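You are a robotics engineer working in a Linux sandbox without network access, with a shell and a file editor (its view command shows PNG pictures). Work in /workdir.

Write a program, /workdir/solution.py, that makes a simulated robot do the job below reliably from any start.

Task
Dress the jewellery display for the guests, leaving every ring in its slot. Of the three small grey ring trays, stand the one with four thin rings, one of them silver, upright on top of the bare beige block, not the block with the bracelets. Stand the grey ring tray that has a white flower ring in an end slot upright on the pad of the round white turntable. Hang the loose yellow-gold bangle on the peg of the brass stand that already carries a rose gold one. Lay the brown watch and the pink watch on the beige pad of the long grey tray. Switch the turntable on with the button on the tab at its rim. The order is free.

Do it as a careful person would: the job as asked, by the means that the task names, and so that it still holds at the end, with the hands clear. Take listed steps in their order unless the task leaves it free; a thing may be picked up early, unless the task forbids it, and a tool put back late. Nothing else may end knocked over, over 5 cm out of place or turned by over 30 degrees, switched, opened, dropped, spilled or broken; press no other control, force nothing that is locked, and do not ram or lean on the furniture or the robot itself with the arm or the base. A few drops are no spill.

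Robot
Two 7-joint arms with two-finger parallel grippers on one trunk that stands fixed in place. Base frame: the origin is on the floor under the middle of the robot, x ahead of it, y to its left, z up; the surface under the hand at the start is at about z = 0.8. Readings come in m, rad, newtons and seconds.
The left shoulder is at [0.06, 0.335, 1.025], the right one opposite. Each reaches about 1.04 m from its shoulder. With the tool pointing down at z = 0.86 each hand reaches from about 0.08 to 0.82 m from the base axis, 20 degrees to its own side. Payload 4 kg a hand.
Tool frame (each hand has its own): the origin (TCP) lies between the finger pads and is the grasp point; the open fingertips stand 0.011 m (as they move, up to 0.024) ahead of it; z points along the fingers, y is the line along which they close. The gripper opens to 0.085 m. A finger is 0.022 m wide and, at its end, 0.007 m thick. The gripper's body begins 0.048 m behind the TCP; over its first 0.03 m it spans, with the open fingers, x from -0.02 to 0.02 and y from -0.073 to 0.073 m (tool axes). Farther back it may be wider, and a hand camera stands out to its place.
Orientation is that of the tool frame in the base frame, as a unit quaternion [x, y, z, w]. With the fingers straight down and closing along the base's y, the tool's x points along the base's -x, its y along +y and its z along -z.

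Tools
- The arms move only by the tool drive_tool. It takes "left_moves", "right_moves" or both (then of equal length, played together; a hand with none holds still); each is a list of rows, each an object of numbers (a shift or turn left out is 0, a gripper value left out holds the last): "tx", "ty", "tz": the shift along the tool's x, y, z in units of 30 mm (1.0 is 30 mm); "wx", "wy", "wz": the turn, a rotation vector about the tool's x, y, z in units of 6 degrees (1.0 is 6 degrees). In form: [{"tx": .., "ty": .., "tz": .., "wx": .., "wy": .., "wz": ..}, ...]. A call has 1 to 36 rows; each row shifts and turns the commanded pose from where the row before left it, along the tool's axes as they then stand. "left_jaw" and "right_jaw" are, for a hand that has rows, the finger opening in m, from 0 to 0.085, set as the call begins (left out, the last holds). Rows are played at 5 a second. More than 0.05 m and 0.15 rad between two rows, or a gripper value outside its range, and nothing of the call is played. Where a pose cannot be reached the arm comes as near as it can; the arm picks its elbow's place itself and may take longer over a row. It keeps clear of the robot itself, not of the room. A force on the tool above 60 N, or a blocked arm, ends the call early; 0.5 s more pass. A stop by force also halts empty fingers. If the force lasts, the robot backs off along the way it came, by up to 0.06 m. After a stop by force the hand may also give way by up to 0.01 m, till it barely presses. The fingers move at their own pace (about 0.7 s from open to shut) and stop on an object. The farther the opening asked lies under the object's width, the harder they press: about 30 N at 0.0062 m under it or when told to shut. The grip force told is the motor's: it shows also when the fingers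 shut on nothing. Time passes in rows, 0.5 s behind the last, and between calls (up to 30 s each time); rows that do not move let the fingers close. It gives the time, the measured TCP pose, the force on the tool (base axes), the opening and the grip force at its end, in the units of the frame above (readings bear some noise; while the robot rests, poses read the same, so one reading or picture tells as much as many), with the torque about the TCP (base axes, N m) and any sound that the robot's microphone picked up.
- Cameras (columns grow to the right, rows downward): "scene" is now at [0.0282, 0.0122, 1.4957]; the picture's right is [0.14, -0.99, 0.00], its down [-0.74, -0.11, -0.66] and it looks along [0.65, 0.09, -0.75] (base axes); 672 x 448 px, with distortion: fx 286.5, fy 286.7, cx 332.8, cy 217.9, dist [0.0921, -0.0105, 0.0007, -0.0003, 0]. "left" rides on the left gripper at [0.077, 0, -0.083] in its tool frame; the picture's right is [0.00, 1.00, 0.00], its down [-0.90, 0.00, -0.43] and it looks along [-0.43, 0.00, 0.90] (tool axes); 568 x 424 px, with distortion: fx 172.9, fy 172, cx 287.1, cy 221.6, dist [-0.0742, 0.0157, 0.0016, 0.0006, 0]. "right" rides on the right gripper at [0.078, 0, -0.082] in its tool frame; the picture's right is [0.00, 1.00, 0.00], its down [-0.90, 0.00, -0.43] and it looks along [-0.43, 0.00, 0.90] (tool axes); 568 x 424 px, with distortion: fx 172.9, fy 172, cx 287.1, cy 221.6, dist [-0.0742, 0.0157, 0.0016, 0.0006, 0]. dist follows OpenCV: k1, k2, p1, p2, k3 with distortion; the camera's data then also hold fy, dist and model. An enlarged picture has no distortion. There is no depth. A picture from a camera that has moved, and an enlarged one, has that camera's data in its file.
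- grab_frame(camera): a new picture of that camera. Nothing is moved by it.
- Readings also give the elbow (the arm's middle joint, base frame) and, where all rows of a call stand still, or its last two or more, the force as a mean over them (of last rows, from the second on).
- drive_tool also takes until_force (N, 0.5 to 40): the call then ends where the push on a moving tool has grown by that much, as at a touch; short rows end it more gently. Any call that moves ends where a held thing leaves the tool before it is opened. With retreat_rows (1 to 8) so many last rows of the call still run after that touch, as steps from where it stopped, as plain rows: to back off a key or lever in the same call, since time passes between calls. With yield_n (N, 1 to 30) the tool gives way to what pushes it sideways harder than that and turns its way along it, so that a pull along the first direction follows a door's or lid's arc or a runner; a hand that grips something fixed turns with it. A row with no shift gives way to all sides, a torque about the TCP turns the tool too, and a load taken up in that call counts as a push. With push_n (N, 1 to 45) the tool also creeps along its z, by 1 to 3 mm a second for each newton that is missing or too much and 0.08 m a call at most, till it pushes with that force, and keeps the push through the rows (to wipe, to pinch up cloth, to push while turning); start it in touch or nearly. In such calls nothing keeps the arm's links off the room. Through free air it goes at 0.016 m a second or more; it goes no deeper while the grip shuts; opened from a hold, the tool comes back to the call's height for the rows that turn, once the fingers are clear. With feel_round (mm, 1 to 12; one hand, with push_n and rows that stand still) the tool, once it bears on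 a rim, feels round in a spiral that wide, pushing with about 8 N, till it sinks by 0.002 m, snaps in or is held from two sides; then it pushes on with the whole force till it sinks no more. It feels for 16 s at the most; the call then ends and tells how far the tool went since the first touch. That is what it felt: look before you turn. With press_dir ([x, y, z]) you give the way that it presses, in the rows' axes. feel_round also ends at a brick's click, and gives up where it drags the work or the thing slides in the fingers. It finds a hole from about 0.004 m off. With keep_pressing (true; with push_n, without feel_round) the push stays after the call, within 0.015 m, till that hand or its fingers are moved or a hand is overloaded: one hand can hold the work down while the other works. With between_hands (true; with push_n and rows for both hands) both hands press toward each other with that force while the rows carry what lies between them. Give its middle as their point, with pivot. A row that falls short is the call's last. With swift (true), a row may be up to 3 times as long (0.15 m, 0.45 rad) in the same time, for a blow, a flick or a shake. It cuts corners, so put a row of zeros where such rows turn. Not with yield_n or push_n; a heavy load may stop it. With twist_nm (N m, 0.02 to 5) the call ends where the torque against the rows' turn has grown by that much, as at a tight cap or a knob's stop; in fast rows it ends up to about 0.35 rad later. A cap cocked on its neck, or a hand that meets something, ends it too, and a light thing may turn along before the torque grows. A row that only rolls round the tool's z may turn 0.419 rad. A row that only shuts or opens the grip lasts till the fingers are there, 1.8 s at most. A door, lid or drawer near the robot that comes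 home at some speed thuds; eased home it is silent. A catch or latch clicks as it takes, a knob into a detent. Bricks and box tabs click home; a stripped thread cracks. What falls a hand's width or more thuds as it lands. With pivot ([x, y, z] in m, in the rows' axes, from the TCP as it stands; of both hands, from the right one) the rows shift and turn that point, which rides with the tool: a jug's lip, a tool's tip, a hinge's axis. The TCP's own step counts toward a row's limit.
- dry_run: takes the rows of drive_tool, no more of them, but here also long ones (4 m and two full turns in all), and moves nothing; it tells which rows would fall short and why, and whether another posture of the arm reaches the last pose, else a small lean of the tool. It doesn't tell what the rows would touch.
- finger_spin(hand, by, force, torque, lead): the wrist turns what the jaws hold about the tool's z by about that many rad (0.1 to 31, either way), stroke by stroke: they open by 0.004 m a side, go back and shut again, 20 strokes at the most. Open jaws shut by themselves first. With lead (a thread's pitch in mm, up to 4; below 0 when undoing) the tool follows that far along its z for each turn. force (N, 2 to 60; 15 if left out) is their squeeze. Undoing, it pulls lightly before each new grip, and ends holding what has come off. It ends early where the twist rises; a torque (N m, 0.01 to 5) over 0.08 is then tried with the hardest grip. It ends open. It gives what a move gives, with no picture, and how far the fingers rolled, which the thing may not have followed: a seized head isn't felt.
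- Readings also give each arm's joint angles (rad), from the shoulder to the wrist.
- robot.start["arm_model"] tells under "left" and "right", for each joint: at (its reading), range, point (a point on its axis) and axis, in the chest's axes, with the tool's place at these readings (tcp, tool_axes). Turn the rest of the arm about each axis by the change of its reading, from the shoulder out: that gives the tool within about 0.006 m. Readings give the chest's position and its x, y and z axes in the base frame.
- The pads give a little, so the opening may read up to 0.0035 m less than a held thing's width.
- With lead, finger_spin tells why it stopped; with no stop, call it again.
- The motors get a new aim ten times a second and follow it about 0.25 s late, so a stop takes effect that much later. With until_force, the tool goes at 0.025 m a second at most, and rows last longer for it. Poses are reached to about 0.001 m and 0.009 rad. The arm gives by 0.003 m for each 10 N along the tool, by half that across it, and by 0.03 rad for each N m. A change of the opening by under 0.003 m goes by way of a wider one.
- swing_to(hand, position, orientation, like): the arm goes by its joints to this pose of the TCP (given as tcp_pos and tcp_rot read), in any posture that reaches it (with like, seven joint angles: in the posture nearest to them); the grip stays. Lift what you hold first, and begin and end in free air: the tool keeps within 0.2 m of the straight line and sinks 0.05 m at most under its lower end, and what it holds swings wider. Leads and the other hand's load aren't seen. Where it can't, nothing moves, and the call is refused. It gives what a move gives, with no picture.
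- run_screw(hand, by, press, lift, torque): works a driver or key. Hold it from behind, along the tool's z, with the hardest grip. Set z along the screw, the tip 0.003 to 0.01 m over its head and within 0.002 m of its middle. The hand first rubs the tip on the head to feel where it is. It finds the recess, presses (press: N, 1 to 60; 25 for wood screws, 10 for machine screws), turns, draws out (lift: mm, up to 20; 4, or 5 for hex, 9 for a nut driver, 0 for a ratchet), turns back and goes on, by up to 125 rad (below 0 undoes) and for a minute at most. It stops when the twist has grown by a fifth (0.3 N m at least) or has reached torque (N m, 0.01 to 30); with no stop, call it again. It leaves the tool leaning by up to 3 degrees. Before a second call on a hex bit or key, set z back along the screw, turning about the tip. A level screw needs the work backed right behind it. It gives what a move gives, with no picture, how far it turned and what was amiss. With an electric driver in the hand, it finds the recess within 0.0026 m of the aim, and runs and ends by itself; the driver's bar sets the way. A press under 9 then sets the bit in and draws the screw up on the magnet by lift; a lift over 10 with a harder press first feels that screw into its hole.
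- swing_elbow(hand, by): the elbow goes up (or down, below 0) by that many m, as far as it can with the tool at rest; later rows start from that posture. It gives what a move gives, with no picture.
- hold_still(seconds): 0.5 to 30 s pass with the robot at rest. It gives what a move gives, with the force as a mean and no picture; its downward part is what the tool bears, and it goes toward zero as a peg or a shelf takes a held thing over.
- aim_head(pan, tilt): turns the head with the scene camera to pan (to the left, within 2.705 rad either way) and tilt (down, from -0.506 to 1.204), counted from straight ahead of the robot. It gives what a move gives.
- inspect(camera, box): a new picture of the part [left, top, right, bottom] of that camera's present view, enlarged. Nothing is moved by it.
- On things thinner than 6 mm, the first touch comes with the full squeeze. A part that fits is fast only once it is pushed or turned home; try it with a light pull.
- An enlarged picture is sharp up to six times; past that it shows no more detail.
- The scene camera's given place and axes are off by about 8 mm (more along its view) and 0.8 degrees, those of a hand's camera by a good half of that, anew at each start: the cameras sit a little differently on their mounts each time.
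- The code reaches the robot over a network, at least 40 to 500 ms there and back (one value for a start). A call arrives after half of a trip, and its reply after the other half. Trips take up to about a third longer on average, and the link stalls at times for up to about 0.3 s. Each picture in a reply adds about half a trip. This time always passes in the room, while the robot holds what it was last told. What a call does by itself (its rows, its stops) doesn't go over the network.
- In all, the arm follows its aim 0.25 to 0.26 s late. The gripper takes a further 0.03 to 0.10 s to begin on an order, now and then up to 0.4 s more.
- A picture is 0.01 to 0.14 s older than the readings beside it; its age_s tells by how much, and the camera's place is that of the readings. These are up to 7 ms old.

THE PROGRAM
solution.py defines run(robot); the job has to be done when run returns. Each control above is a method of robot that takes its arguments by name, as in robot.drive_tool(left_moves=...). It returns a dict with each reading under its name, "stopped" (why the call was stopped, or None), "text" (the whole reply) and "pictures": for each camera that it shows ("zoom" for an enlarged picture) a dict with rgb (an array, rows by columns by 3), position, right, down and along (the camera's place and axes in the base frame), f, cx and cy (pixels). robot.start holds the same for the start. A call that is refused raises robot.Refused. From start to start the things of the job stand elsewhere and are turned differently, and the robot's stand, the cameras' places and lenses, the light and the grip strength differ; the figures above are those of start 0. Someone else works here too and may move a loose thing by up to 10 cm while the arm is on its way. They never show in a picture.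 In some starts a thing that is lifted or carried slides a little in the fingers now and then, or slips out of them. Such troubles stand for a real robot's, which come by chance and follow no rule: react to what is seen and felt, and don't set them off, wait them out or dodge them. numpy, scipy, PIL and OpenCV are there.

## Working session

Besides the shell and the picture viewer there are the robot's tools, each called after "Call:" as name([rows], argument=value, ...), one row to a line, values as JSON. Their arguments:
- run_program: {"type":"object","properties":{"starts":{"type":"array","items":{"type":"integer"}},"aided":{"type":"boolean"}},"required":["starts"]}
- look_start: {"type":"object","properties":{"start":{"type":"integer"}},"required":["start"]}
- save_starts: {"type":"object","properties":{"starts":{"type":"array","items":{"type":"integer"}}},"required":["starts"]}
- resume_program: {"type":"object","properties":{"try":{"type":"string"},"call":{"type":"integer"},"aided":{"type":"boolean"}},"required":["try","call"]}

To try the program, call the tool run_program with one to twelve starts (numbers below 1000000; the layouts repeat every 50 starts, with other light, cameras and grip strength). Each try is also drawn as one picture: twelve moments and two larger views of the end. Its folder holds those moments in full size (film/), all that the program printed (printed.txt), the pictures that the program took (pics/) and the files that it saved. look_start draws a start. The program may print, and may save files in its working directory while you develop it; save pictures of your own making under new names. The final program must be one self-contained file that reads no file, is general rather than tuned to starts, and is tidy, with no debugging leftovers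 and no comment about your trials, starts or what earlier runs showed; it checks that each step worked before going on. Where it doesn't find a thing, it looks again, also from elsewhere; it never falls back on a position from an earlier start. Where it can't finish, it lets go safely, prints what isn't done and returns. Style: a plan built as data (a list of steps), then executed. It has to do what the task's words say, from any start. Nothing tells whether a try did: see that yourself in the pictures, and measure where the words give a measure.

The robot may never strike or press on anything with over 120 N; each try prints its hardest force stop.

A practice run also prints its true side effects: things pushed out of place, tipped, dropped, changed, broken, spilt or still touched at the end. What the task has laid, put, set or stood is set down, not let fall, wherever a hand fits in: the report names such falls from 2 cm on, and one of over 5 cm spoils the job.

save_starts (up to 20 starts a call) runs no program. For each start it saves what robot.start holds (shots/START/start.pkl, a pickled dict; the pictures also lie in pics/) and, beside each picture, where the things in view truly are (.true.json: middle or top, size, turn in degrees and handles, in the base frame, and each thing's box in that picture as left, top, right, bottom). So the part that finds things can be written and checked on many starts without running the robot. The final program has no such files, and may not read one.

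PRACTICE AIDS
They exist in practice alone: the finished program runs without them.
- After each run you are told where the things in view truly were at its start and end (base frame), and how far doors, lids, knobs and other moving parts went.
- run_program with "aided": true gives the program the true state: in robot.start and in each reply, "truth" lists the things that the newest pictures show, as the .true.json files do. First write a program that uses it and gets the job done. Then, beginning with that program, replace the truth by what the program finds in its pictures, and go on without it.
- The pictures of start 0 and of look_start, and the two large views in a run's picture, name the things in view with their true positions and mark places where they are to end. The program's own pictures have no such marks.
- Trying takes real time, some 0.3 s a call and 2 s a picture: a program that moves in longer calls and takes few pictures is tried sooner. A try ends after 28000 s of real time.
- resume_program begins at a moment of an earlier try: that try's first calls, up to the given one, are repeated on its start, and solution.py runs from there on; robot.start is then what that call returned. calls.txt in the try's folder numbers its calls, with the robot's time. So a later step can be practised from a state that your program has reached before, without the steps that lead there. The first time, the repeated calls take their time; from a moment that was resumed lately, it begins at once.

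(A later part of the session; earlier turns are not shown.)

```bash
cd /workdir && cat src/f_view.py src/g_edges.py
```

```text
# ---------------------------------------------------------------------------------- pictures

def picked(image, pixels):
    """An image's values at pixels given as a list or a grid."""
    grid = np.atleast_3d(pixels.T).T if pixels.ndim < 3 else pixels
    values = cv2.remap(image, grid.astype(np.float32), None, cv2.INTER_LINEAR, borderMode=cv2.BORDER_REPLICATE)
    return values.reshape(*pixels.shape[:-1], -1)


def slopes_of(image, seen):
    """The slopes along the columns and the rows, and the slope below which there is only grain."""
    right, down = (cv2.Scharr(image, -1, *order, scale=1 / 32) for order in ((1, 0), (0, 1)))
    steepness = np.sqrt((right[::3, ::3] ** 2 + down[::3, ::3] ** 2).sum(-1))
    return right, down, 0.004 + 1.5 * float(np.median(steepness[seen[::3, ::3]]))


class View:
    """A picture and its camera; the mount corrects the camera's pose as it was told."""

    def __init__(self, picture, mount):
        self.rgb = picture["rgb"]
        self.size = np.array(self.rgb.shape[1::-1])
        self.focal = np.array([picture["f"], picture.get("fy", picture["f"])])
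        self.centre = np.array([picture["cx"], picture["cy"]])
        self.distortion = picture.get("dist", np.zeros(5))
        axes = np.array([picture["right"], picture["down"], picture["along"]]).T
        self.told = posed(picture["position"], Rotation.from_matrix(axes))
        self.mount = mount

    @property
    def pose(self):
        return self.told @ self.mount

    def pixels(self, points, pose=None):
        """Where points appear; far outside the picture if they lie behind or beside the camera."""
        local = carried(inverse(self.pose if pose is None else pose), points)
        depth = np.maximum(local[..., 2], 1e-3)
        x, y = np.clip(local[..., 0] / depth, -3, 3), np.clip(local[..., 1] / depth, -3, 3)
        k1, k2, p1, p2, k3 = self.distortion
        square = np.minimum(x * x + y * y, 5.0)
        radial = 1 + square * (k1 + square * (k2 + square * k3))
        bent = np.stack([x * radial + 2 * p1 * x * y + p2 * (square + 2 * x * x),
                         y * radial + 2 * p2 * x * y + p1 * (square + 2 * y * y)], -1)
        return np.where(local[..., 2:] > 1e-3, bent * self.focal + self.centre, -1e4)

    def covers(self, pixels, border=2):
        return ((pixels >= border) & (pixels <= self.size - 1 - border)).all(-1)

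    def tones(self):
        """Brightness, red against green and blue against green, as logarithms: light only shifts them."""
        mix = np.array([[0.3, 0.5, 0.2], [2, -2, 0], [0, -2, 2]], np.float32)
        return cv2.GaussianBlur(np.log(self.rgb + np.float32(16)) @ mix.T, (0, 0), 0.8)

    def slopes(self):
        return slopes_of(self.tones, self.rgb.any(-1))

    def sample(self, points):
        return picked(self.tones, self.pixels(points))


def stitched(pictures):
    """One picture from enlarged pictures that a camera took from one pose."""
    focal = float(np.median([picture["f"] for picture in pictures]))
    corners = np.concatenate([(np.array([(0, 0), picture["rgb"].shape[1::-1]]) - (picture["cx"], picture["cy"]))
                              * focal / picture["f"] for picture in pictures])
    centre, size = -corners.min(0), np.ptp(corners, axis=0).astype(int).tolist()
    total, weight = 0, 1e-6
    for picture in pictures:
        scale = focal / picture["f"]
        warp = np.column_stack([scale * np.eye(2), centre - scale * np.array([picture["cx"], picture["cy"]])])
        inside = ndimage.distance_transform_cdt(np.pad(np.ones(picture["rgb"].shape[:2]), 1))[1:-1, 1:-1] - 1
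        share = cv2.warpAffine(np.minimum(inside, 20).astype(np.float32), warp, size)[..., None]
        total = total + share * cv2.warpAffine(picture["rgb"], warp, size, flags=cv2.INTER_CUBIC, borderMode=cv2.BORDER_REPLICATE)
        weight = weight + share
    return dict(pictures[0], rgb=np.rint(total / weight).astype(np.uint8), f=focal, cx=centre[0], cy=centre[1])


def unhidden(eye, points, screens, margin=0.0015):
    """Which points no screen hides from the eye; a screen is a pose and the solids in its frame."""
    free = np.ones(len(points), bool)
    for pose, solids in screens:
        local_eye, local = carried(inverse(pose), eye[None])[0], carried(inverse(pose), points)
        for solid in solids:
            free &= ~solid.hides(local_eye, local, margin)
    return free


class Cameras:
    """Takes pictures, and knows what a hand's camera would see from a pose."""

    def __init__(self, robot, arms):
        self.robot, self.arms = robot, {arm.hand: arm for arm in arms}
        self.mounts = {name: np.eye(4) for name in robot.start["pictures"]}
        self.wide = {name: View(picture, np.eye(4)) for name, picture in robot.start["pictures"].items()}
        self.on_tool = {arm.hand: inverse(arm.tool) @ self.wide[arm.hand].told for arm in arms}

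    def pose(self, camera, tool=None):
        if camera == "scene":
            return self.wide[camera].told @ self.mounts[camera]
        return (self.arms[camera].tool if tool is None else tool) @ self.on_tool[camera] @ self.mounts[camera]

    def take(self, camera):
        self.wide[camera] = View(self.robot.grab_frame(camera=camera)["pictures"][camera], self.mounts[camera])
        return self.wide[camera]

    def enlarged(self, camera, points):
        """An enlarged picture that holds the points, as far as the camera's view does."""
        wide = self.wide[camera]
        pixels = np.clip(wide.pixels(points, self.pose(camera)), 0, wide.size)
        half = wide.size / 2 * np.clip((np.ptp(pixels, axis=0) / wide.size).max(), 1 / 6, 0.9)
        middle = np.clip((pixels.min(0) + pixels.max(0)) / 2, half, wide.size - half)
        box = [int(edge) for edge in (*(middle - half), *(middle + half))]
        return self.robot.inspect(camera=camera, box=box)["pictures"]["zoom"]

    def zoom(self, camera, points):
        return View(self.enlarged(camera, points), self.mounts[camera])

    def panorama(self):
        """The head camera's view of the whole table, enlarged piece by piece."""
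        tiles = itertools.product(((0.17, 0.6), (0.58, 1.15)), ((0.64, 0.17), (0.23, -0.23), (-0.17, -0.64)))
        pictures = [self.enlarged("scene", np.array(list(itertools.product(x, y, [TABLE])))) for x, y in tiles]
        return View(stitched(pictures), self.mounts["scene"])

    def in_sight(self, camera, tool, points, screens):
        pose = self.pose(camera, tool)
        wide = self.wide[camera]
        return wide.covers(wide.pixels(points, pose), 30) & unhidden(pose[:3, 3], points, screens)


# ------------------------------------------------------------- edge models and their fitting

def edge(corners, facing=(0, 0, 0), radius=0.0, spacing=0.004):
    """Points along a line of corners. A row holds a point, the line's direction, the way that
    must face the camera (zero: any) and, for a round rod, how far to the side its outline lies."""
    corners = np.array(corners, float)
    rows = []
    for a, b in zip(corners, corners[1:]):
        count = max(1, round(np.linalg.norm(b - a) / spacing))
        rows += [[*(a + (b - a) * (i + 0.5) / count), *unit(b - a), *facing, side]
                 for i in range(count) for side in {radius, -radius}]
    return np.array(rows)


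def rectangle(length, width, z, x=0.0, spacing=0.004):
    signs = ((1, 1), (-1, 1), (-1, -1), (1, -1), (1, 1))
    return edge([(x + a * length / 2, b * width / 2, z) for a, b in signs], spacing=spacing)


def loop(radii, z, radius=0.0, side=False):
    """An oval; with side, it is the foot of a wall that hides its far half."""
    corners = oval(np.broadcast_to(radii, 2), z, round(np.mean(radii) * 1500))
    rows = edge([*corners, corners[0]], radius=radius, spacing=1)
    rows[:, 6:8] = side * unit(rows[:, :2])
    return rows


def walls(length, width, top, spacing=0.006):
    """The feet and the upright edges of a box's four walls."""
    corners = np.array([(1, 1), (-1, 1), (-1, -1), (1, -1), (1, 1)]) * (length / 2, width / 2)
    return np.concatenate([edge([(*a, top), (*a, 0), (*b, 0), (*b, top)], (*unit(a + b), 0), spacing=spacing)
                           for a, b in zip(corners, corners[1:])])


Model = namedtuple("Model", "outline edges period turns")


def model(outline, rest=(), period=180, turns=(0,)):
    """The level outline is searched for at every yaw up to its period; all edges are then fitted,
    beginning from each of the further turns."""
    return Model(np.concatenate(outline), np.concatenate([*outline, *rest]), period, turns)


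def box_model(length, width, top, period=180):
    return model([rectangle(length, width, top)], [walls(length, width, top)], period)


SLOTS = np.array([-1.5, -0.5, 0.5, 1.5]) * 0.0213
ALL_ROUND = range(0, 360, 15)
MODELS = {
    "ring tray": model([rectangle(0.098, 0.045, 0.021)] + [rectangle(0.0108, 0.025, 0.021, x) for x in SLOTS],
                       [walls(0.098, 0.045, 0.021)]),
    "watch": model([loop(0.0196, 0.008), loop(0.0168, 0.0104)]
                   + [edge([(end * 0.022, side * 0.0096, 0.006), (end * 0.1, side * 0.0083, 0.003)])
                      for end in (1, -1) for side in (1, -1)]),
    "gold bangle": model([loop((0.031, 0.026), 0.003, 0.0015)]),
    "bare block": box_model(0.075, 0.075, 0.052, 90),
    "bracelet block": model([rectangle(0.1, 0.097, 0.052)]
                            + [edge([(-0.048, y, 0.053), (0.048, y, 0.053)], radius=0.0016, spacing=0.008) for y in (0.019, -0.019)],
                            [walls(0.1, 0.097, 0.052)]),
    "plinth": box_model(0.13, 0.092, 0.015),
    "long tray": model([rectangle(0.246, 0.116, 0.031, spacing=0.008)]
                       + [edge([(end * 0.122, 0.061, 0.033), (end * 0.14, 0.061, 0.033), (end * 0.14, -0.061, 0.033),
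                                (end * 0.122, -0.061, 0.033)], spacing=0.008) for end in (1, -1)],
                       [walls(0.28, 0.122, 0.033, 0.012)]),
    "turntable": model([loop(0.0667, 0.033), loop(0.0622, 0.034)],
                       [loop(0.0665, 0.002, side=True),
                        edge(oval((0.0078, 0.0078), 0, 20) + BUTTON, (1, 0, 1)),
                        edge([(x, y, 0.015) for x, y in ((0.07, 0.015), (0.091, 0.015), (0.091, -0.015), (0.07, -0.015))],
                             (1, 0, 1), spacing=0.002)],
                       1, ALL_ROUND),
    "brass stand": model([loop(0.05, 0.008)],
                         [loop(0.05, 0.0, side=True), edge([(POST, 0, 0.012), (POST, 0, 0.15)], radius=0.005, spacing=0.006),
                          edge([(POST + 0.006, 0, PEG_HEIGHT), (PEG_TIP, 0, PEG_HEIGHT)], radius=PEG_RADIUS)],
                         1, ALL_ROUND),
}


def in_picture(view, pose, edges, screens):
    """The edge points that the view shows: in the thing's frame, as pixels, and their normals in the picture."""
    eye = carried(inverse(pose), view.pose[None, :3, 3])[0]
    edges = edges[(edges[:, 6:9] * unit(eye - edges[:, :3])).sum(1) >= 0]
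    points = edges[:, :3] + unit(np.cross(edges[:, 3:6], edges[:, :3] - eye)) * edges[:, 9:]
    pixels = view.pixels(carried(pose, points))
    ahead = unit(view.pixels(carried(pose, points + 0.0005 * edges[:, 3:6])) - pixels)
    seen = view.covers(pixels, 3) & unhidden(view.pose[:3, 3], carried(pose, points), screens)
    return points[seen], pixels[seen], ahead[seen] @ [[0, 1], [-1, 0]]


def edginess(view, pixels, normals, reach):
    """Along each normal, in half pixels: from 0 to 1, how clearly an edge crosses it there."""
    grid = pixels[:, None] + normals[:, None] * np.arange(-2 * reach, 2 * reach + 1)[:, None] / 2
    right, down, grain = view.slopes
    right, down = picked(right, grid), picked(down, grid)
    x, y = normals.T.astype(np.float32)[..., None, None]
    across, along = np.linalg.norm(right * x + down * y, axis=-1), np.linalg.norm(right * y - down * x, axis=-1)
    peak = ndimage.maximum_filter1d(across, 7) + 1e-6
    return np.maximum(across - along, 0) / (peak + grain) * (across / peak) ** 2


def twisted(twist):
    return posed(twist[:3], Rotation.from_rotvec(twist[3:]))


def sliding(shift, degrees):
    """The freedoms of a thing that stands on something level."""
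    return np.diag([shift, shift, 0, 0, 0, math.radians(degrees)])[[0, 1, 5]]


Fit = namedtuple("Fit", "score count pose")


def fit(views, edges, pose, freedoms, rounds=3):
    """Moves the pose until the edges lie on those of the views, each given with its screens.

    The freedoms are the largest twists to try, in the thing's frame. The score tells by how much
    more the pictures show edges under the model's than beside them.
    """
    notches = np.linspace(-1, 1, round(2200 ** (1 / len(freedoms))) // 2 * 2 + 1, dtype=np.float32)
    trials = np.stack(np.meshgrid(*[notches] * len(freedoms)), -1).reshape(-1, len(freedoms))
    gains = []
    for _ in range(rounds):
        totals, gains = -0.02 * (trials ** 2).sum(1), []
        for view, screens in views:
            points, pixels, normals = in_picture(view, pose, edges, screens)
            if len(points) < 8:
                continue
            nudged = np.array([pose @ twisted(0.01 * twist) for twist in freedoms])
            rates = (100 * ((view.pixels(carried(nudged, points)) - pixels) * normals).sum(-1)).astype(np.float32)
            reach = int(min(np.abs(rates).sum(0).max(), 90)) + 9
            slack = np.linalg.norm(rates, axis=0).mean() * (notches[1] - notches[0])
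            profiles = edginess(view, pixels, normals, reach)
            profiles = ndimage.gaussian_filter1d(ndimage.maximum_filter1d(profiles, 1 + 2 * int(0.7 * slack)), 0.6 + 0.5 * slack)
            columns = np.clip(2 * (trials @ rates + reach) + 0.5, 0, 4 * reach).astype(np.int32)
            values = profiles.ravel()[columns + np.arange(len(points), dtype=np.int32) * profiles.shape[1]]
            totals = totals + values.sum(1)
            gains.append(values - profiles.mean(1))
        if not gains:
            return Fit(0.0, 0, pose)
        best = totals.argmax()
        pose = pose @ twisted(trials[best] @ freedoms)
        freedoms = freedoms * 1.7 * (notches[1] - notches[0])
    gains = np.concatenate([gain[best] for gain in gains])
    return Fit(float(gains.mean()), len(gains), pose)


def level_grid(low, high, z, step):
    x, y = np.meshgrid(*(np.arange(a, b + step, step) for a, b in zip(low, high)))
    return np.stack([x, y, np.full_like(x, z)], -1)


def search(view, screens, shape, low, high, floor, count=10):
    """The likeliest poses of a thing that stands at this height with its middle between two corners.

    The view is laid flat, and its edges' directions (as doubled angles) are matched with the outline's.
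    """
    radius = np.linalg.norm(shape.outline[:, :2], axis=1).max()
    step = max(0.002, radius / 36)
    size = math.ceil(radius / step) + 3
    grid = level_grid(np.subtract(low, size * step), np.add(high, size * step), floor + np.median(shape.outline[:, 2]), step)
    pixels = view.pixels(grid.reshape(-1, 3)).reshape(*grid.shape[:2], 2)
    coarse = grid[::3, ::3]
    free = unhidden(view.pose[:3, 3], coarse.reshape(-1, 3), screens, 0.003).reshape(coarse.shape[:2])
    seen = ndimage.binary_erosion(view.covers(pixels) & free.repeat(3, 0).repeat(3, 1)[:len(grid), :grid.shape[1]])
    if seen.sum() < 100:
        return []
    footprint = np.median(np.linalg.norm(np.diff(pixels, axis=1, append=0), axis=-1)[seen])
    right, down, grain = slopes_of(picked(cv2.GaussianBlur(view.tones, (0, 0), 0.3 * footprint), pixels), seen)
    field = (((right + 1j * down) ** 2).sum(-1) * seen / ((right ** 2 + down ** 2).sum(-1) + (1.5 * grain) ** 2))
    spectrum = fft.fft2(field.astype(np.complex64), [fft.next_fast_len(length) for length in field.shape])
    best = np.full(np.subtract(seen.shape, 2 * size), -1, np.float32)
    yaws = np.zeros_like(best)
    for yaw in np.linspace(0, shape.period, math.ceil(math.radians(shape.period) * size / 2.5), endpoint=False):
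        turn = turned("z", yaw)[:2, :2]
        ways = shape.outline[:, 3:5] @ turn.T
        cells = np.rint((shape.outline[:, :2] @ turn.T + ways @ [[0, 1], [-1, 0]] * shape.outline[:, 9:]) / step).astype(int) + size
        stencil = np.zeros((2 * size + 1, 2 * size + 1), np.complex64)
        np.add.at(stencil, (cells[:, 1], cells[:, 0]), -(ways @ [1, 1j]) ** 2 / len(cells))
        match = fft.ifft2(spectrum * fft.fft2(ndimage.gaussian_filter(stencil, 0.6), spectrum.shape).conj()).real
        match = match[:len(best), :best.shape[1]]
        yaws[match > best] = yaw
        best = np.maximum(best, match)
    rows, columns = np.nonzero((best == ndimage.maximum_filter(best, 9)) & (best > 0.1))
    matches, extent = [], np.abs(shape.outline[:, :2]).max(0)
    for r, c in sorted(zip(rows, columns), key=lambda cell: -best[cell])[:4 * count]:
        pose = shifted(*grid[r + size, c + size, :2], floor) @ turned("z", yaws[r, c])
        if all((np.abs((inverse(other) @ pose)[:2, 3]) > extent).any() for _, other in matches):
            matches.append((best[r, c], pose))
    return matches[:count]
```

```bash
cd /workdir && cat src/h_eyes.py; cat dev/log.py dev/data.py dev/t9.py dev/t11.py dev/truth.py dev/build.sh dev/vt.py dev/t8.py
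```

```text
# ------------------------------------------------------------------------ finding the things

Colour = namedtuple("Colour", "warmth tint spread")
GREY_TRAYS = ("thin ring tray", "flower ring tray", "third ring tray")
COLOURS = {
    "turntable": Colour(0, 0, 0.2),
    "pink watch": Colour(0.53, 0.97, 0.25),
    "brown watch": Colour(0.82, 0.06, 0.25),
    "bare block": Colour(0.3, -0.02, 0.1),
    "brass stand": Colour(0.82, -0.22, 0.25),
    "long tray": Colour(0.67, -0.07, 0.15),
    "gold bangle": Colour(0.97, -0.13, 0.17),
    "green ring tray": Colour(0.06, -0.18, 0.09),
    "pink ring tray": Colour(0.27, 0.22, 0.09),
    **dict.fromkeys(GREY_TRAYS, Colour(0.24, 0.0, 0.09)),
    "bracelet block": Colour(0.36, -0.08, 0.07),
    "plinth": Colour(0.1, 0.05, 0.12),
}
SWATCHES = {
    "turntable": np.concatenate([oval((0.0645, 0.0645), 0.034), oval((0.008, 0.011), 0, 24) + BUTTON]),
    "watch": np.array(list(itertools.product((-0.08, -0.06, -0.04, 0.04, 0.06, 0.08), (-0.003, 0.003), [0.004]))),
    "bare block": oval((0.033, 0.033), 0.052),
    "brass stand": oval((0.04, 0.04), 0.008),
    "long tray": oval((0.08, 0.008), 0.031),
    "gold bangle": oval((0.031, 0.026), 0.005),
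    "ring tray": np.array(list(itertools.product(np.linspace(-0.04, 0.04, 6), (-0.0175, 0.0175), [0.021]))),
    "bracelet block": oval((0.04, 0.04), 0.052),
    "plinth": oval((0.058, 0.04), 0.015),
}
WORKTOP = ((0.17, -0.66), (0.95, 0.62))
PORTABLE = ("watch", "gold bangle", "ring tray")


class Eyes:
    """Finds the things in the pictures and keeps their places."""

    def __init__(self, cameras, places):
        self.cameras, self.places = cameras, places
        self.white = np.zeros(3)

    def others(self, name):
        return [(place, SOLIDS[kind_of(other)]) for other, place in self.places.items() if other != name]

    def miscolour(self, name, view, pose):
        """For points on the thing: how far their colour is from the thing's, in spreads."""
        _, red, blue = (view.sample(carried(pose, SWATCHES[kind_of(name)])) - self.white).T
        warmth, tint, spread = COLOURS[name]
        return np.hypot((red - blue - warmth) / 2.2, red + blue - tint) / spread

    def rating(self, name, view, screens, score, pose):
        """How likely a search's match is this thing, by outline and colour; it cannot lie within another."""
        outline = MODELS[kind_of(name)].outline
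        share = len(in_picture(view, pose, outline, screens)[0]) / len(outline)
        core = carried(pose, skin_of(name) * (0.9, 0.8, 0.6) + (0, 0, 0.003))
        if share < 0.25 or clearance(core, self.places, [name]) < -0.002:
            return 0.0
        return (score / max(share, 0.45) ** 0.7 - 0.04 * np.median(self.miscolour(name, view, pose)) ** 2
                - 3 * max(0.0, np.hypot(*pose[:2, 3]) - 0.95))

    def refined(self, name, views, pose):
        """Fits all of a thing's edges. A round thing's yaw is sought all round, and stays as it was in doubt."""
        shape, known = MODELS[kind_of(name)], self.places.get(name)
        views = [(view, screens + self.others(name)) for view, screens in views]
        starts = [(0.0, pose @ turned("z", turn)) for turn in shape.turns]
        if len(starts) > 1 and known is not None and apart(pose, known) < 0.01:
            starts.append((0.03, pose @ turned("z", heading(known) - heading(pose))))

        def merit(bonus, start):
            found = fit(views, shape.edges, start, sliding(0.004, 8), 1)
            off = np.minimum(self.miscolour(name, views[0][0], found.pose), 2).mean()
            return found._replace(score=bonus + found.score * found.count / len(shape.edges) / len(views) - 0.15 * off)

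        best = max(itertools.starmap(merit, starts), key=lambda found: found.score)
        return fit(views[:1], shape.edges, pose @ turned("z", heading(best.pose) - heading(pose)), sliding(0.004, 5))

    def take_stock(self, views):
        """Finds every thing anew in the first view, and checks it in all. The grey trays are not yet told apart."""
        self.places.clear()
        for kind, names in itertools.groupby(COLOURS, kind_of):
            names, matches = list(names), search(*views[0], MODELS[kind], *WORKTOP, TABLE)
            ratings = np.array([[self.rating(name, *views[0], *match) for match in matches] for name in names]).clip(0)
            for column in np.nonzero(ratings.max(0) > 0.2)[0]:
                ratings[:, column] += fit(views, MODELS[kind].edges, matches[column][1], sliding(0.005, 4), 2).score
            for row, column in zip(*optimize.linear_sum_assignment(-ratings)):
                if DEBUG: print('   %-17s %.2f %.2f' % (names[row], ratings[row, column], matches[column][0]), np.round(sorted(ratings[row])[::-1][:4], 2))
                RATINGS.append((names[row], ratings[row, column], np.delete(ratings[row], column).max()))
                if ratings[row, column] > 0.5:
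                    self.places[names[row]] = self.refined(names[row], views, matches[column][1]).pose
            if kind == "turntable" and kind in self.places:
                self.white = np.median(views[0][0].sample(carried(self.places[kind], SWATCHES[kind][:48])), 0)

    def calibrate(self, views):
        """Corrects the cameras' mounts until their views, each with its screens, agree on where the things are."""
        mounts, names = self.cameras.mounts, [name for name in self.places if name != "gold bangle"]
        spread = np.array([[0.008, 0.008, 0.014] + [0.013] * 3 if camera == "scene" else
                           [0.004, 0.004, 0.007] + [0.008] * 3 for camera in mounts])
        first = np.array([self.places[name] for name in names])
        middles = np.array([[[0, 0, MODELS[kind_of(name)].outline[:, 2].mean()]] for name in names])
        unknowns = np.zeros(spread.size + 2 * len(names))

        def unpacked(values):
            poses = first.copy()
            poses[:, :2, 3] += 0.01 * values[spread.size:].reshape(-1, 2)
            return dict(zip(mounts, map(twisted, values[:spread.size].reshape(-1, 6) * spread))), poses

        def errors(values, sightings):
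            trial, poses = unpacked(values)
            points = carried(poses, middles)[:, 0]
            misses = np.concatenate([(view.pixels(points[seen], view.told @ trial[camera]) - pixels) * weights
                                     for camera, view, seen, pixels, weights in sightings])
            squares = (misses ** 2).sum(1, keepdims=True) / 2 + 1e-9
            return np.concatenate([(misses * np.sqrt(np.log1p(squares) / squares)).ravel(),
                                   values[:spread.size], 0.01 * values[spread.size:]])

        for span in (0.035, 0.008, 0.004):
            sightings = []
            for camera, view, screens in views:
                edges = [MODELS[kind_of(name)].edges for name in names]
                fits = [fit([(view, screens)], shape, self.places[name], sliding(span, 3)) for name, shape in zip(names, edges)]
                seen = [i for i, found in enumerate(fits) if found.score > 0.1 and found.count > 0.5 * len(edges[i])]
                points = carried(np.array([found.pose for found in fits]), middles)[seen, 0]
                grain = np.linalg.norm(points - view.pose[:3, 3], axis=1, keepdims=True) / view.focal[0]
                sightings.append((camera, view, seen, view.pixels(points), grain / (0.0004 + 0.25 * grain)))
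            unknowns = optimize.least_squares(errors, unknowns, args=(sightings,), max_nfev=60).x
            trial, poses = unpacked(unknowns)
            self.places.update(zip(names, poses))
            for camera, mount in mounts.items():
                mount[:] = trial[camera]
            if DEBUG:
                e = np.linalg.norm(errors(unknowns, sightings)[:-len(unknowns)].reshape(-1, 2), axis=1); print('   span', span, len(e), np.round(np.percentile(e, [50, 75, 90]), 2))

    def clutter(self, view):
        """Points on top of what else stands beside the mat: all that is paler than the table and no known thing."""
        grid = level_grid((0.25, -0.7), (1.0, 0.7), TABLE, 0.005)
        tones = view.sample(grid) - self.white
        warmth = tones[..., 1] - tones[..., 2]
        pale = (warmth < 0.7 * np.percentile(warmth, 80)) & picked(view.rgb, view.pixels(grid)).any(-1)
        patches, _ = ndimage.label(ndimage.binary_opening(pale, iterations=2))
        mat = 1 + np.bincount(patches.ravel(), minlength=2)[1:].argmax()
        unknown = unhidden(view.pose[:3, 3], grid.reshape(-1, 3), self.others(None), 0.008).reshape(pale.shape)
        return grid[ndimage.binary_opening((patches > 0) & (patches != mat) & unknown, iterations=3)] + (0, 0, 0.06)

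    def rings(self, name, view, screens):
        """What a view shows of a tray's rings: the white flower in an end slot, and thin rings with a silver one."""
        pose = fit([(view, screens)], MODELS["ring tray"].edges, self.places[name], sliding(0.006, 3)).pose
        grid = level_grid((-0.045, -0.018), (0.045, 0.018), 0.028, 0.0005)
        tray = np.median(view.sample(carried(pose, SWATCHES["ring tray"])), 0)
        light, red, blue = np.moveaxis(view.sample(carried(pose, grid)) - tray, -1, 0)
        along, slots = np.abs(grid[..., 0]), np.abs(grid[..., 1]) < 0.014
        white = ndimage.percentile_filter(light - red + blue, 20, footprint=disc(5))
        silver = np.minimum(blue - red - 0.03, light + 0.1).clip(0)
        gold = (np.hypot(red, blue) - 0.08).clip(0)
        return np.array([4 * white[slots & (along > 0.023) & (along < 0.041)].max(),
                         150 * silver[slots & (along < 0.0213)].mean() - 15 * gold[slots].mean()])

    def name_trays(self, rings):
        """Gives the grey trays their right names, from what was seen of the rings of each."""
        flower = max(rings, key=lambda name: rings[name][0])
        thin, *third = sorted((name for name in rings if name != flower), key=lambda name: -rings[name][1])
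        places = [self.places.pop(name) for name in (thin, flower, *third)]
        self.places.update(zip(GREY_TRAYS, places))

    def resting(self, name, pose, eye):
        """The pose in which a thing that is seen at this one would rest on whatever lies under it."""
        skin, level = skin_of(name), turned("z", heading(pose))
        feet = 0.95 * skin[skin[:, 2] < 1e-4]
        for _ in range(3):
            points, ground = carried(shifted(*pose[:3, 3]) @ level, feet), np.full(len(feet), TABLE)
            for place, solids in self.others(name):
                local = carried(inverse(place), points)
                for solid in solids:
                    if solid.bottom == 0 and solid.top < 0.06:
                        local[:, 2] = solid.top
                        ground = np.where(solid.distance(local) < 1e-6, np.maximum(ground, place[2, 3] + solid.top), ground)
            plane = np.column_stack([np.ones(len(feet)), feet[:, :2]])
            z, pitch, roll = optimize.linprog([1, 0, 0], -plane, -ground, bounds=[(None, None), (-1, 1), (-1, 1)]).x
            pose = (shifted(*eye + (pose[:3, 3] - eye) * (eye[2] - z) / (eye[2] - pose[2, 3])) @ level
                    @ turned("y", -math.degrees(math.atan(pitch))) @ turned("x", math.degrees(math.atan(roll))))
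        return pose

    def on_peg(self, view, screens):
        """Fits of the gold bangle as it would hang at places along the peg, before the rose gold one."""
        stand, edges = self.places["brass stand"], MODELS["gold bangle"].edges
        freedoms = np.diag([0.004, 0.003, 0.005, 0.35, 0.25, 0])
        for x in np.arange(0, PEG_TIP, 0.008):
            pose = stand @ shifted(x, 0, PEG_HEIGHT - 0.024) @ turned("y", 90) @ shifted(z=-BANGLE_HEIGHT / 2)
            for chosen in ([0, 1, 2], [2, 3, 4], [0, 1, 2]):
                found = fit([(view, screens)], edges, pose, freedoms[chosen], 2)
                pose = found.pose
            if carried(inverse(stand) @ pose, edges[:, :3])[:, 0].mean() > ROSE_BANGLE + 0.005:
                yield found

    def seek(self, name, view, screens, reach=0.13):
        """Looks for a thing where it was and within this reach, and notes its place. False if it is not seen."""
        shape, known = MODELS[kind_of(name)], self.places.get(name)
        low, high = WORKTOP
        fits = []
        if known is not None:
            low, high = np.maximum(low, known[:2, 3] - reach), np.minimum(high, known[:2, 3] + reach)
            fits.append((0.04, fit([(view, screens + self.others(name))], shape.edges, known, sliding(0.005, 4))))
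        if name == "gold bangle" and "brass stand" in self.places:
            fits += [(0.0, found) for found in self.on_peg(view, screens)]
        for floor in (0, 0.017, 0.034, 0.052) if kind_of(name) in PORTABLE else (0,):
            for score, pose in search(view, screens, shape, low, high, TABLE + floor, 6):
                rating = self.rating(name, view, screens, score, pose)
                if rating > 0.33:
                    rest = self.resting(name, pose, view.pose[:3, 3]) if kind_of(name) in PORTABLE else pose
                    if abs(rest[2, 3] - pose[2, 3]) < 0.016:
                        found = self.refined(name, [(view, screens)], rest)
                        fits += [(0.0, found)] * int(rating + found.score > 0.6)
        evidence = [(bonus + (found.score - 0.1) * found.count / len(shape.edges), found.pose) for bonus, found in fits
                    if found.score > 0.15 and found.count > 0.12 * len(shape.edges)
                    and np.median(self.miscolour(name, view, found.pose)) < self.OFF_COLOUR]
        LOOKS[:] = [(bonus, found, np.median(self.miscolour(name, view, found.pose))) for bonus, found in fits]
        if evidence:
            self.places[name] = max(evidence, key=lambda entry: entry[0])[1]
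        return bool(evidence)

    OFF_COLOUR = 99

    def in_hand(self, name, view, tool, gap, held):
        """The tool's pose in the frame of the thing that it holds: as given, unless the thing has clearly slid."""
        views, edges = [(view, [(tool, gripper_solids(gap))])], MODELS[kind_of(name)].edges
        at_tool = np.column_stack([carried(inverse(held), edges[:, :3]),
                                   edges[:, 3:6] @ held[:3, :3], edges[:, 6:9] @ held[:3, :3], edges[:, 9]])
        kept = fit(views, at_tool, tool, np.diag([0.002] * 3 + [0] * 3)[:3])
        slid = fit(views, at_tool, tool, np.diag([0.012, 0, 0.012, 0, 0.3, 0])[[0, 2, 4]])
        slid = fit(views, at_tool, slid.pose, np.diag([0.002] * 3 + [0] * 3)[:3])
        LOOKS[:] = [kept, slid]
        return held @ inverse(slid.pose) @ tool if slid.score > max(0.15, kept.score + 0.04) else held

    def spin(self, before, after):
        """How much more the turntable's pad has changed between two views than the table round it."""
        def change(radii):
            points = carried(self.places["turntable"], np.concatenate([oval((r, r), TOP["turntable"], 120) for r in radii]))
            difference = (after.sample(points) - before.sample(points))[after.covers(after.pixels(points)), 0]
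            return np.abs(difference - np.median(difference)).mean()

        return change(np.linspace(0.02, 0.055, 8)) / (change(np.linspace(0.085, 0.12, 8)) + 1e-4)




# ===== dev logging =====
import pickle, time as _time
LOG = []; TRUTH = {}; _T0 = _time.time()
class Spy:
    def __init__(s, r):
        s._r = r; s.start = r.start; s.Refused = r.Refused; s.last = dict(r.start); s.see(r.start); s.pic = None
    def see(s, rep):
        for t in rep.get('truth') or []:
            o = TRUTH.get(t['name'])
            if o and rep.get('pictures') and s.last.get('time') is not None:
                a, b = (np.array(x.get('centre') or x.get('top')) for x in (o, t))
                if np.linalg.norm(a - b) > 0.004 and abs(a[2] - b[2]) < 0.003 and a[2] < 0.86 and 'ring' != t['name'][-4:] and 'chain' not in t['name']: print('   TRUTH moved', t['name'], a, b, 't', s.last['time'])
            TRUTH[t['name']] = t
    def __getattr__(s, name):
        def call(**k):
            rep = getattr(s._r, name)(**k)
            if 'time' in rep: s.last.update({a: b for a, b in rep.items() if a not in ('pictures', 'truth')})
            if rep.get('pictures'):
                s.see(rep); p = dict(next(iter(rep['pictures'].values())))
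                p['rgb'] = cv2.imencode('.png', p['rgb'])[1]
                LOG.append(dict(kind='pic', camera=k.get('camera'), pic=p, truth=rep.get('truth'), all=dict(TRUTH), state={a: b for a, b in s.last.items() if 'tcp' in a or 'gap' in a or a == 'time'}))
            if name == 'drive_tool' and rep['stopped'] and not ('as much as' in rep['stopped'] and k.get('until_force') != 3):
                h = 'left' if 'left_moves' in k else 'right'
                print('   stop', h, rep['time'], rep[h + '_tcp_pos'], rep[h + '_force'], rep[h + '_finger_gap'], rep['stopped'][:110])
            if name == 'dry_run' and 'fall short' in rep['text']: print('   dry', rep['text'][:200])
            if name == 'swing_to': print('   swing', rep['stopped'])
            return rep
        return call
def _wrap(cls, name, say):
    f = getattr(cls, name)
    def g(self, *a, **k):
        n = len(LOG); r = f(self, *a, **k); say(self, r, n, *a, **k); return r
    setattr(cls, name, g)
def _inc(t): return round(math.degrees(math.acos(min(1, -t[2, 2]))))
_last = [None]
def _choice(self, c, n, step, arm=None):
    t = c.way.poses[-1] @ c.grip.held; key = (step, c.arm.hand, round(c.grip.cost), round(c.way.cost))
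    if 0: print(f"choose {step.thing} {c.arm.hand} g{c.grip.cost:.0f} w{c.way.cost:.0f} picklean {_inc(c.grip.tool)} putlean {_inc(t)} t {self.readings['time']} real {_time.time()-_T0:.0f}")
    _last[0] = key
_wrap(Job, 'choose', _choice)
#_wrap(Job, 'pick_up', lambda self, arm, n, step: print('  picked', arm.gap, arm.read('grasp_force'), 'q', arm.read('joint angles'), 'model', np.round(arm.posture(arm.tool), 2)))
for _n in ('find', 'find_held', 'survey', 'calibrate'):
    def _note(self, r, n, *a, _n=_n, **k):
        LOG.append(dict(kind=_n, first=n, args=[x for x in a if isinstance(x, (str, np.ndarray))], result=r, places=dict(self.places), mounts=dict(self.cameras.mounts)))
    _wrap(Eyes, _n, _note)
_run = run
def run(robot):
    try: _run(Spy(robot))
    finally:
        pickle.dump(dict(log=LOG, start={k: v for k, v in robot.start.items()}), open('log.pkl', 'wb')); print('real', round(_time.time() - _T0))
"""Loads the sources and the logs for offline work."""
import glob, pickle, sys, os
sys.path.insert(0, '/workdir/dev')
def source(pattern='[a-j]'):
    G = {}
    for f in sorted(glob.glob(f'/workdir/src/{pattern}_*.py')) + ['/workdir/dev/truth.py']:
        exec(compile(open(f).read(), f, 'exec'), G)
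    return G
import cv2, numpy as np
def load(run):
    d = pickle.load(open(f'/workdir/runs/{run}/log.pkl', 'rb'))
    for e in d['log']:
        if e['kind'] == 'pic': e['pic'] = dict(e['pic'], rgb=cv2.imdecode(e['pic']['rgb'], 1))
    return d
def runs(): return sorted(p.split('/')[-2] for p in glob.glob('/workdir/runs/*/log.pkl'))
from t8 import *
def restore(run):
    d=load(run); c=Cam(); c.mounts,places,white=pickle.load(open(f'/workdir/runs/{run}/cal.pkl','rb')); E=Eyes(c,places); E.white=white
    return d,c,E
if __name__=='__main__':
    ims=[]
    for r in sys.argv[1:]:
        d,c,E=restore(r); v,P=pano(d,c.mounts['scene'])
        im=draw(v,[(p,MODELS[kind_of(n)].edges,[],(0,0,255)) for n,p in E.places.items()])
        for n,p in E.places.items(): cv2.putText(im,n[:8],tuple(v.pixels(p[None,:3,3])[0].astype(int)+[-30,45]),0,0.7,(255,0,0),2)
        ims.append(fitbox(im[:,300:-200],950,600))
        print(r, 'switch' , any('switch' in t['name'] for e in d['log'][:20] if e['kind']=='pic' for t in e['truth'] or []))
        for sc,p in search(v,[],MODELS['bracelet block'],*WORKTOP,TABLE)[:5]: print('  ',round(sc,2),np.round(p[:2,3],2),np.round(tones_of(v,'bracelet block',p)-E.white,2),round(clearance(carried(p,skin_of('bracelet block')),E.places,['bracelet block']),4))
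    mont(ims,'../view/a.png',2)
"""hanging bangle, in-hand, clutter"""
from t9 import *
np.set_printoptions(suppress=True,linewidth=200)
ims=[]
for r in sys.argv[1:]:
    d,c,E=restore(r); log=d['log']; n='gold bangle'; v0,P=pano(d,c.mounts['scene']); S=E.places['brass stand']
    pts=E.clutter(v0); im=v0.rgb[...,::-1].copy()
    for p in v0.pixels(pts-[0,0,0.06]).astype(int): cv2.circle(im,tuple(p),2,(255,0,0),-1)
    ims.append(fitbox(im,630,300))
    fs=[i for i,e in enumerate(log) if e['kind']=='find' and e['args'][1]==n]; s=[e for e in log if e['kind']=='survey'][-1]
    w=View(stitched([e['pic'] for e in log[s['first']:s['first']+6]]),c.mounts['scene'])
    st=[log[i-1] for i,e in enumerate(log) if e['kind']=='find' and e['args'][1]=='brass stand']
    V=[('neg scene',v0,[]),('pos scene',w,[]),('pos hand',View(log[fs[-1]-1]['pic'],c.mounts[log[fs[-1]-1]['camera']]),screens_of(log[fs[-1]-1]))]
    t=carried(inverse(S),np.array([[t for t in log[fs[-1]-1]['all'].values() if t['name']==n][0]['centre']]))[0]
    s='%-12s x %.3f z %.3f'%(r,t[0],t[2])
    for k,v,sc in V:
        L=sorted(E.on_peg(v,sc),key=lambda f:-f.score); f=L[0]
        s+=' | %s %.2f x %.3f col %.1f'%(k,f.score,(inverse(S)@f.pose@shifted(z=0.003))[0,3],np.median(E.miscolour(n,v,f.pose)))
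    print(s,flush=True)
mont(ims,'../view/a.png',3)


def truth_places(things):
    P = {}
    names = {'knot ring tray': 'thin ring tray', 'shell ring tray': 'flower ring tray', 'wreath ring tray': 'third ring tray',
             'green ring tray': 'green ring tray', 'pink ring tray': 'pink ring tray', 'brown watch': 'brown watch', 'pink watch': 'pink watch',
             'gold bangle': 'gold bangle', 'small block top': 'bare block', 'turntable pad': 'turntable', 'bangle stand peg': 'brass stand',
             'watch tray pad': 'long tray', 'bracelet display block': 'bracelet block', 'grey bangle plinth': 'plinth'}
    T = {t['name']: t for t in things}
    for n, t in T.items():
        if n not in names: continue
        c = t.get('centre') or t['top']; yaw = t['yaw']; m = names[n]
        if 'ring tray' in m: P[m] = shifted(c[0], c[1], c[2] - 0.0105) @ turned('z', yaw + 90)
        elif 'watch' in m: P[m] = shifted(c[0], c[1], c[2] - 0.005) @ turned('z', yaw)
        elif m == 'gold bangle': P[m] = shifted(c[0], c[1], c[2] - 0.003) @ turned('z', yaw)
        elif m == 'turntable':
            if 'turntable switch' in T:
                s = T['turntable switch']['centre']; yaw = math.degrees(math.atan2(s[1] - c[1], s[0] - c[0])) + 90
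            P[m] = shifted(c[0], c[1], c[2] - 0.034) @ turned('z', yaw - 90)
        elif m == 'brass stand': P[m] = shifted(c[0], c[1], c[2] - 0.152) @ turned('z', yaw - 90) @ shifted(-0.018)
        elif m == 'long tray': P[m] = shifted(c[0], c[1], c[2] - 0.031) @ turned('z', yaw)
        elif m == 'bare block': P[m] = shifted(c[0], c[1], c[2] - 0.052) @ turned('z', yaw - 2.5)
        else: P[m] = shifted(c[0], c[1], 0.801) @ turned('z', yaw)
    return P
#!/bin/bash
# usage: build.sh [aided|log]   (no arg: the clean program)
cd /workdir
case "$1" in
 aided) cat src/[a-g]_*.py dev/truth.py dev/stub.py src/k_*.py dev/log.py $2 > solution.py;;
 log) cat src/[a-z]_*.py dev/truth.py dev/log.py $2 > solution.py;;
 *) cat src/[a-z]_*.py > solution.py;;
esac
python3 -m py_compile solution.py && wc -l solution.py
"""Helpers for offline vision tests."""
from data import *
from mont import mont
G = source(); globals().update({k: v for k, v in G.items() if not k.startswith('__')})
def tool_of(e, hand): return posed(e['state'][hand + '_tcp_pos'], Rotation.from_quat(e['state'][hand + '_tcp_rot']))
def screens_of(e):
    h = e['camera']
    return [] if h == 'scene' else [(tool_of(e, h), gripper_solids(e['state'][h + '_finger_gap']))]
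def truth_of(e, fresh=False): return truth_places(list(e['truth']) if fresh else list(e['all'].values()))
def draw(view, items, scale=1, crop=None):
    im = cv2.resize(view.rgb[..., ::-1].copy(), None, fx=scale, fy=scale, interpolation=cv2.INTER_CUBIC)
    allp = []
    for pose, edges, screens, col in items:
        _, px, n = in_picture(view, pose, edges, screens)
        for p in (px + 0.5) * scale - 0.5:
            cv2.circle(im, tuple(int(round(16 * v)) for v in p), 10, col, -1, cv2.LINE_AA, 4); allp.append(p)
    if crop and allp:
        a = np.maximum(np.min(allp, 0) - crop, 0).astype(int); b = (np.max(allp, 0) + crop).astype(int)
        im = im[a[1]:b[1], a[0]:b[0]]
    return im
def fitbox(im, w, h):
    s = min(w / im.shape[1], h / im.shape[0]); return cv2.resize(im, None, fx=s, fy=s, interpolation=cv2.INTER_AREA if s < 1 else cv2.INTER_CUBIC)
"""survey + calibration on the logs; saves runs/X/cal.pkl"""
from t5 import *
class Cam: pass
def setup(run):
    d=load(run); c=Cam(); c.mounts={k:np.eye(4) for k in ('scene','left','right')}
    E=Eyes(c,{}); v,P=pano(d,c.mounts['scene']); t=time.time()
    E.take_stock([(v,[])]); t1=time.time()
    views=[(e['camera'],View(e['pic'],c.mounts[e['camera']]),screens_of(e)) for e in d['log'][:8]]
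    E.calibrate(views+[('scene',v,[])]); t2=time.time()
    E.take_stock([(v,[])]+[a[1:] for a in views]); t1-=time.time()-t2
    pickle.dump(list(RATINGS),open(f'/tmp/rat_{run}.pkl','wb')); RATINGS.clear()
    pickle.dump((c.mounts,E.places,E.white),open(f'/workdir/runs/{run}/cal.pkl','wb'))
    err={}
    for n,p in E.places.items():
        Q=[q for m,q in P.items() if m==n or (n in GREY_TRAYS and m in GREY_TRAYS)]
        if Q and n not in('plinth',):
            q=min(Q,key=lambda q:apart(p,q)); per={'bare block':90,'turntable':360,'brass stand':360}.get(n,180)
            err[n]=(np.linalg.norm((p-q)[:2,3])*1000,wrapped(heading(p)-heading(q),per))
    print(run,'%.0fs %.0fs'%(t1-t,t2-t1),'missing',[n for n in COLOURS if n not in E.places],'med %.1f'%np.median([e[0] for e in err.values()]),{n:(round(float(a),1),round(b)) for n,(a,b) in err.items() if a>2.5 or abs(b)>3},flush=True)
if __name__=='__main__':
    G['DEBUG']=len(sys.argv)==2
    for r in sys.argv[1:]: setup(r)
```

View /workdir/start0/pics/000_scene.png

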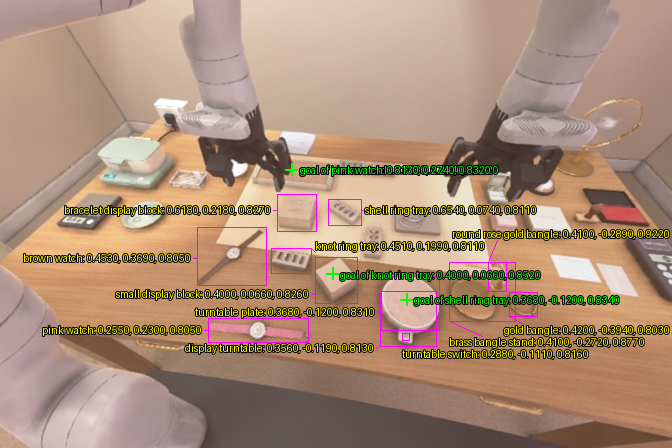

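```bash
cd /workdir && ls runs shots view && cat dev/t5.py dev/t10.py dev/t6.py dev/test_plan.py; cat /tmp/all8.sh /tmp/all10.sh; ls runs/007_start1
```

```text
runs:
002_start4
003_start4
004_start4
005_start0
005_start4
006_start1
006_start2
006_start63
006_start7
007_start1
007_start10
007_start11
007_start12
007_start14
007_start15
007_start16
007_start3
007_start5
007_start6
007_start8
007_start9

shots:
0
1
10
11
12
13
14
15
16
17
18
19
2
3
4
5
6
7
8
9

view:
a.png
b.png
m1.png
m2.png
pano_005_start4.png
pano_006_start1.png
pano_006_start2.png
pano_006_start63.png
pano_006_start7.png
from vt import *
import time
def pano(d, mount=np.eye(4)):
    log = d['log']; s = next(e for e in log if e['kind'] == 'survey')
    return View(stitched([e['pic'] for e in log[s['first']:s['first'] + 6]]), mount), truth_of(log[log.index(s) - 1]) if 0 else truth_of([e for e in log[:next(i for i, e in enumerate(log) if e is s)] if e['kind'] == 'pic'][-1])
if __name__ == '__main__':
  for r in runs():
    d = load(r); v, P = pano(d)
    cv2.imwrite(f'../view/pano_{r}.png', v.rgb[..., ::-1]); print(r, v.size)
    for k, M in MODELS.items():
        t = time.time(); c = search(v, [], M, (0.2, -0.62), (1.0, 0.55), TABLE, 7); t1 = time.time() - t
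        out = []
        for sc, p in c:
            fs = [fit([(v, [])], M.edges, p @ turned('z', a), sliding(0.004, 8 if len(M.turns) > 1 else 4), 1) for a in M.turns]
            f = fit([(v, [])], M.edges, max(fs, key=lambda f: f.score).pose, sliding(0.004, 4), 2)
            hit = [n for n, q in P.items() if kind_of(n) == k and apart(q, f.pose) < 0.035]
            out.append('%s%.2f/%.2f' % ('*' if hit else ' ', sc, f.score))
        print('  %-15s %.1fs %.1fs' % (k, t1, time.time() - t - t1), ' '.join(out))
"""close looks against the truth"""
from t9 import *
def closelooks(run):
    d,c,E=restore(run); log=d['log']
    for i,e in enumerate(log):
        if e['kind']=='find' and log[e['first']]['kind']=='pic':
            p=log[i-1]; n=e['args'][1]; t=truth_of(p,True).get(n)
            if t is None or n=='third ring tray' or (n=='gold bangle' and t[2,3]>0.805): continue
            E.places.clear(); E.places.update({k:v for k,v in e['places'].items() if k!='third ring tray'})
            yield E,n,View(p['pic'],c.mounts[p['camera']]),screens_of(p),t,p
if __name__=='__main__':
  out=[]
  for r in sys.argv[2:]:
    for E,n,v,s,t,p in closelooks(r):
        E.places[n]=shifted(0.002,-0.002)@t@turned('z',2); LOOKS.clear(); t0=time.time()
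        ra,pose=E.seek(n,v,s,0.13,[t[2,3]]); L=sorted([(a+f.score,a,f.score,apart(f.pose,t)) for a,f in LOOKS],reverse=True)
        per={'bare block':90,'turntable':360,'brass stand':360}.get(n,180)
        out.append(dict(run=r,n=n,t=p['state']['time'],cam=p['camera'],z=t[2,3],dt=time.time()-t0,true=[l for l in L if l[3]<0.01][:1],false=[l for l in L if l[3]>=0.01][:1],pose=pose,
          err=None if pose is None else (*((pose-t)[:2,3]*1000),wrapped(heading(pose)-heading(t),per))))
  pickle.dump(out,open(sys.argv[1],'wb'))
from t9 import *
from rect import rect
def trays(run):
    """(true name, kind of view, view, pose) for scene zooms and first hand looks"""
    d,c,E=restore(run); log=d['log']; M=MODELS['ring tray']; v0,P=pano(d,c.mounts['scene'])
    s=next(e for e in log if e['kind']=='survey'); out=[]
    zs=[View(e['pic'],c.mounts['scene']) for e in log[s['first']+6:s['first']+9] if e['kind']=='pic']
    hs=[(View(log[e['first']]['pic'],c.mounts[e['args'][0]]),screens_of(log[e['first']]),e['args'][1]) for e in log if e['kind']=='find']
    for g in GREY_TRAYS:
        p=E.places[g]; n=next((n for n in GREY_TRAYS[:2] if apart(P[n],p)<0.02),GREY_TRAYS[2])
        v=max([z for z in zs if z.covers(z.pixels(carried(p,M.outline[:,:3]))).all()]+[v0],key=lambda z:z.focal[0])
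        out.append((n,'a',v,fit([(v,[])],M.edges,p,sliding(0.003,3)).pose))
        for v,sc,m in hs:
            if m==n:
                f=fit([(v,sc)],M.edges,p,sliding(0.006,4))
                if f.score>0.2: out.append((n,'hand',v,f.pose))
                break
    return sorted(out,key=lambda a:(a[1],a[0])),E
if __name__=='__main__':
    ims=[];L=[]
    for r in sys.argv[1:]:
        T,E=trays(r)
        for n,c,v,p in T: ims.append(rect(v,p,0.027,0.052,0.024,0.00033,0)); L.append(n[:5])
        while len(ims)%6: ims.append(ims[-1]*0); L.append('')
    mont(ims,'../view/a.png',6,1,L)
import sys,pickle,json,types,time; sys.path.insert(0,'/workdir')
exec(open('/workdir/solution.py').read()); exec(open('/workdir/dev/truth.py').read())
def describe(c,P,step):
    g=c.grip; t=c.way.poses[-1]@g.held; pk=P[step.thing]@g.tool
    inc=lambda t: math.degrees(math.acos(min(1,-t[2,2])))
    return f"{c.arm.hand[0]} g{g.cost:.0f} w{c.way.cost:.0f} pick lean {inc(pk):.0f} tilt {math.degrees(math.asin(pk[2,1])):.0f} put lean {inc(t):.0f} tilt {math.degrees(math.asin(t[2,1])):.0f} st {c.arm.posture(t)[0]:.2f}"
for s in map(int,sys.argv[1:]):
    st=pickle.load(open(f'/workdir/shots/{s}/start.pkl','rb'))
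    things=sum((json.load(open(f'/workdir/shots/{s}/pics/000_{c}.true.json'))['things'] for c in ('scene','left','right')),[])
    P=truth_places(things)
    if 'brass stand' not in P: print(s,'no stand'); continue
    rb=types.SimpleNamespace(start=st); arms=[Arm(rb,dict(st),h) for h in SIDE]; pl=Planner(P)
    out=[]
    for step in PLAN[:-1]:
        t0=time.time(); c=next(pl.choices(step,arms,grips_for(kind_of(step.thing))),None)
        out.append(step.thing[:5]+': '+(describe(c,P,step) if c else 'NONE')+f' {time.time()-t0:.0f}s')
        if c: P[step.thing]=c.way.poses[-1]
    print(s,' | '.join(out))
python3 t8.py 005_start4 006_start63 006_start2 007_start1 007_start3 007_start5 007_start6 007_start8 > /tmp/m1.txt &  python3 t8.py 006_start7 007_start9 007_start10 007_start11 007_start12 007_start14 007_start15 007_start16 > /tmp/m2.txt; wait; cat /tmp/m1.txt /tmp/m2.txt
python3 t10.py /tmp/o1.pkl 005_start4 006_start63 006_start2 007_start1 007_start3 007_start5 007_start6 007_start8 &  python3 t10.py /tmp/o2.pkl 006_start7 007_start9 007_start10 007_start11 007_start12 007_start14 007_start15 007_start16; wait; python3 /tmp/s10.py
cal.pkl
calls.txt
film
film.png
log.pkl
mounts.pkl
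pics
printed.txt
solution.py
```

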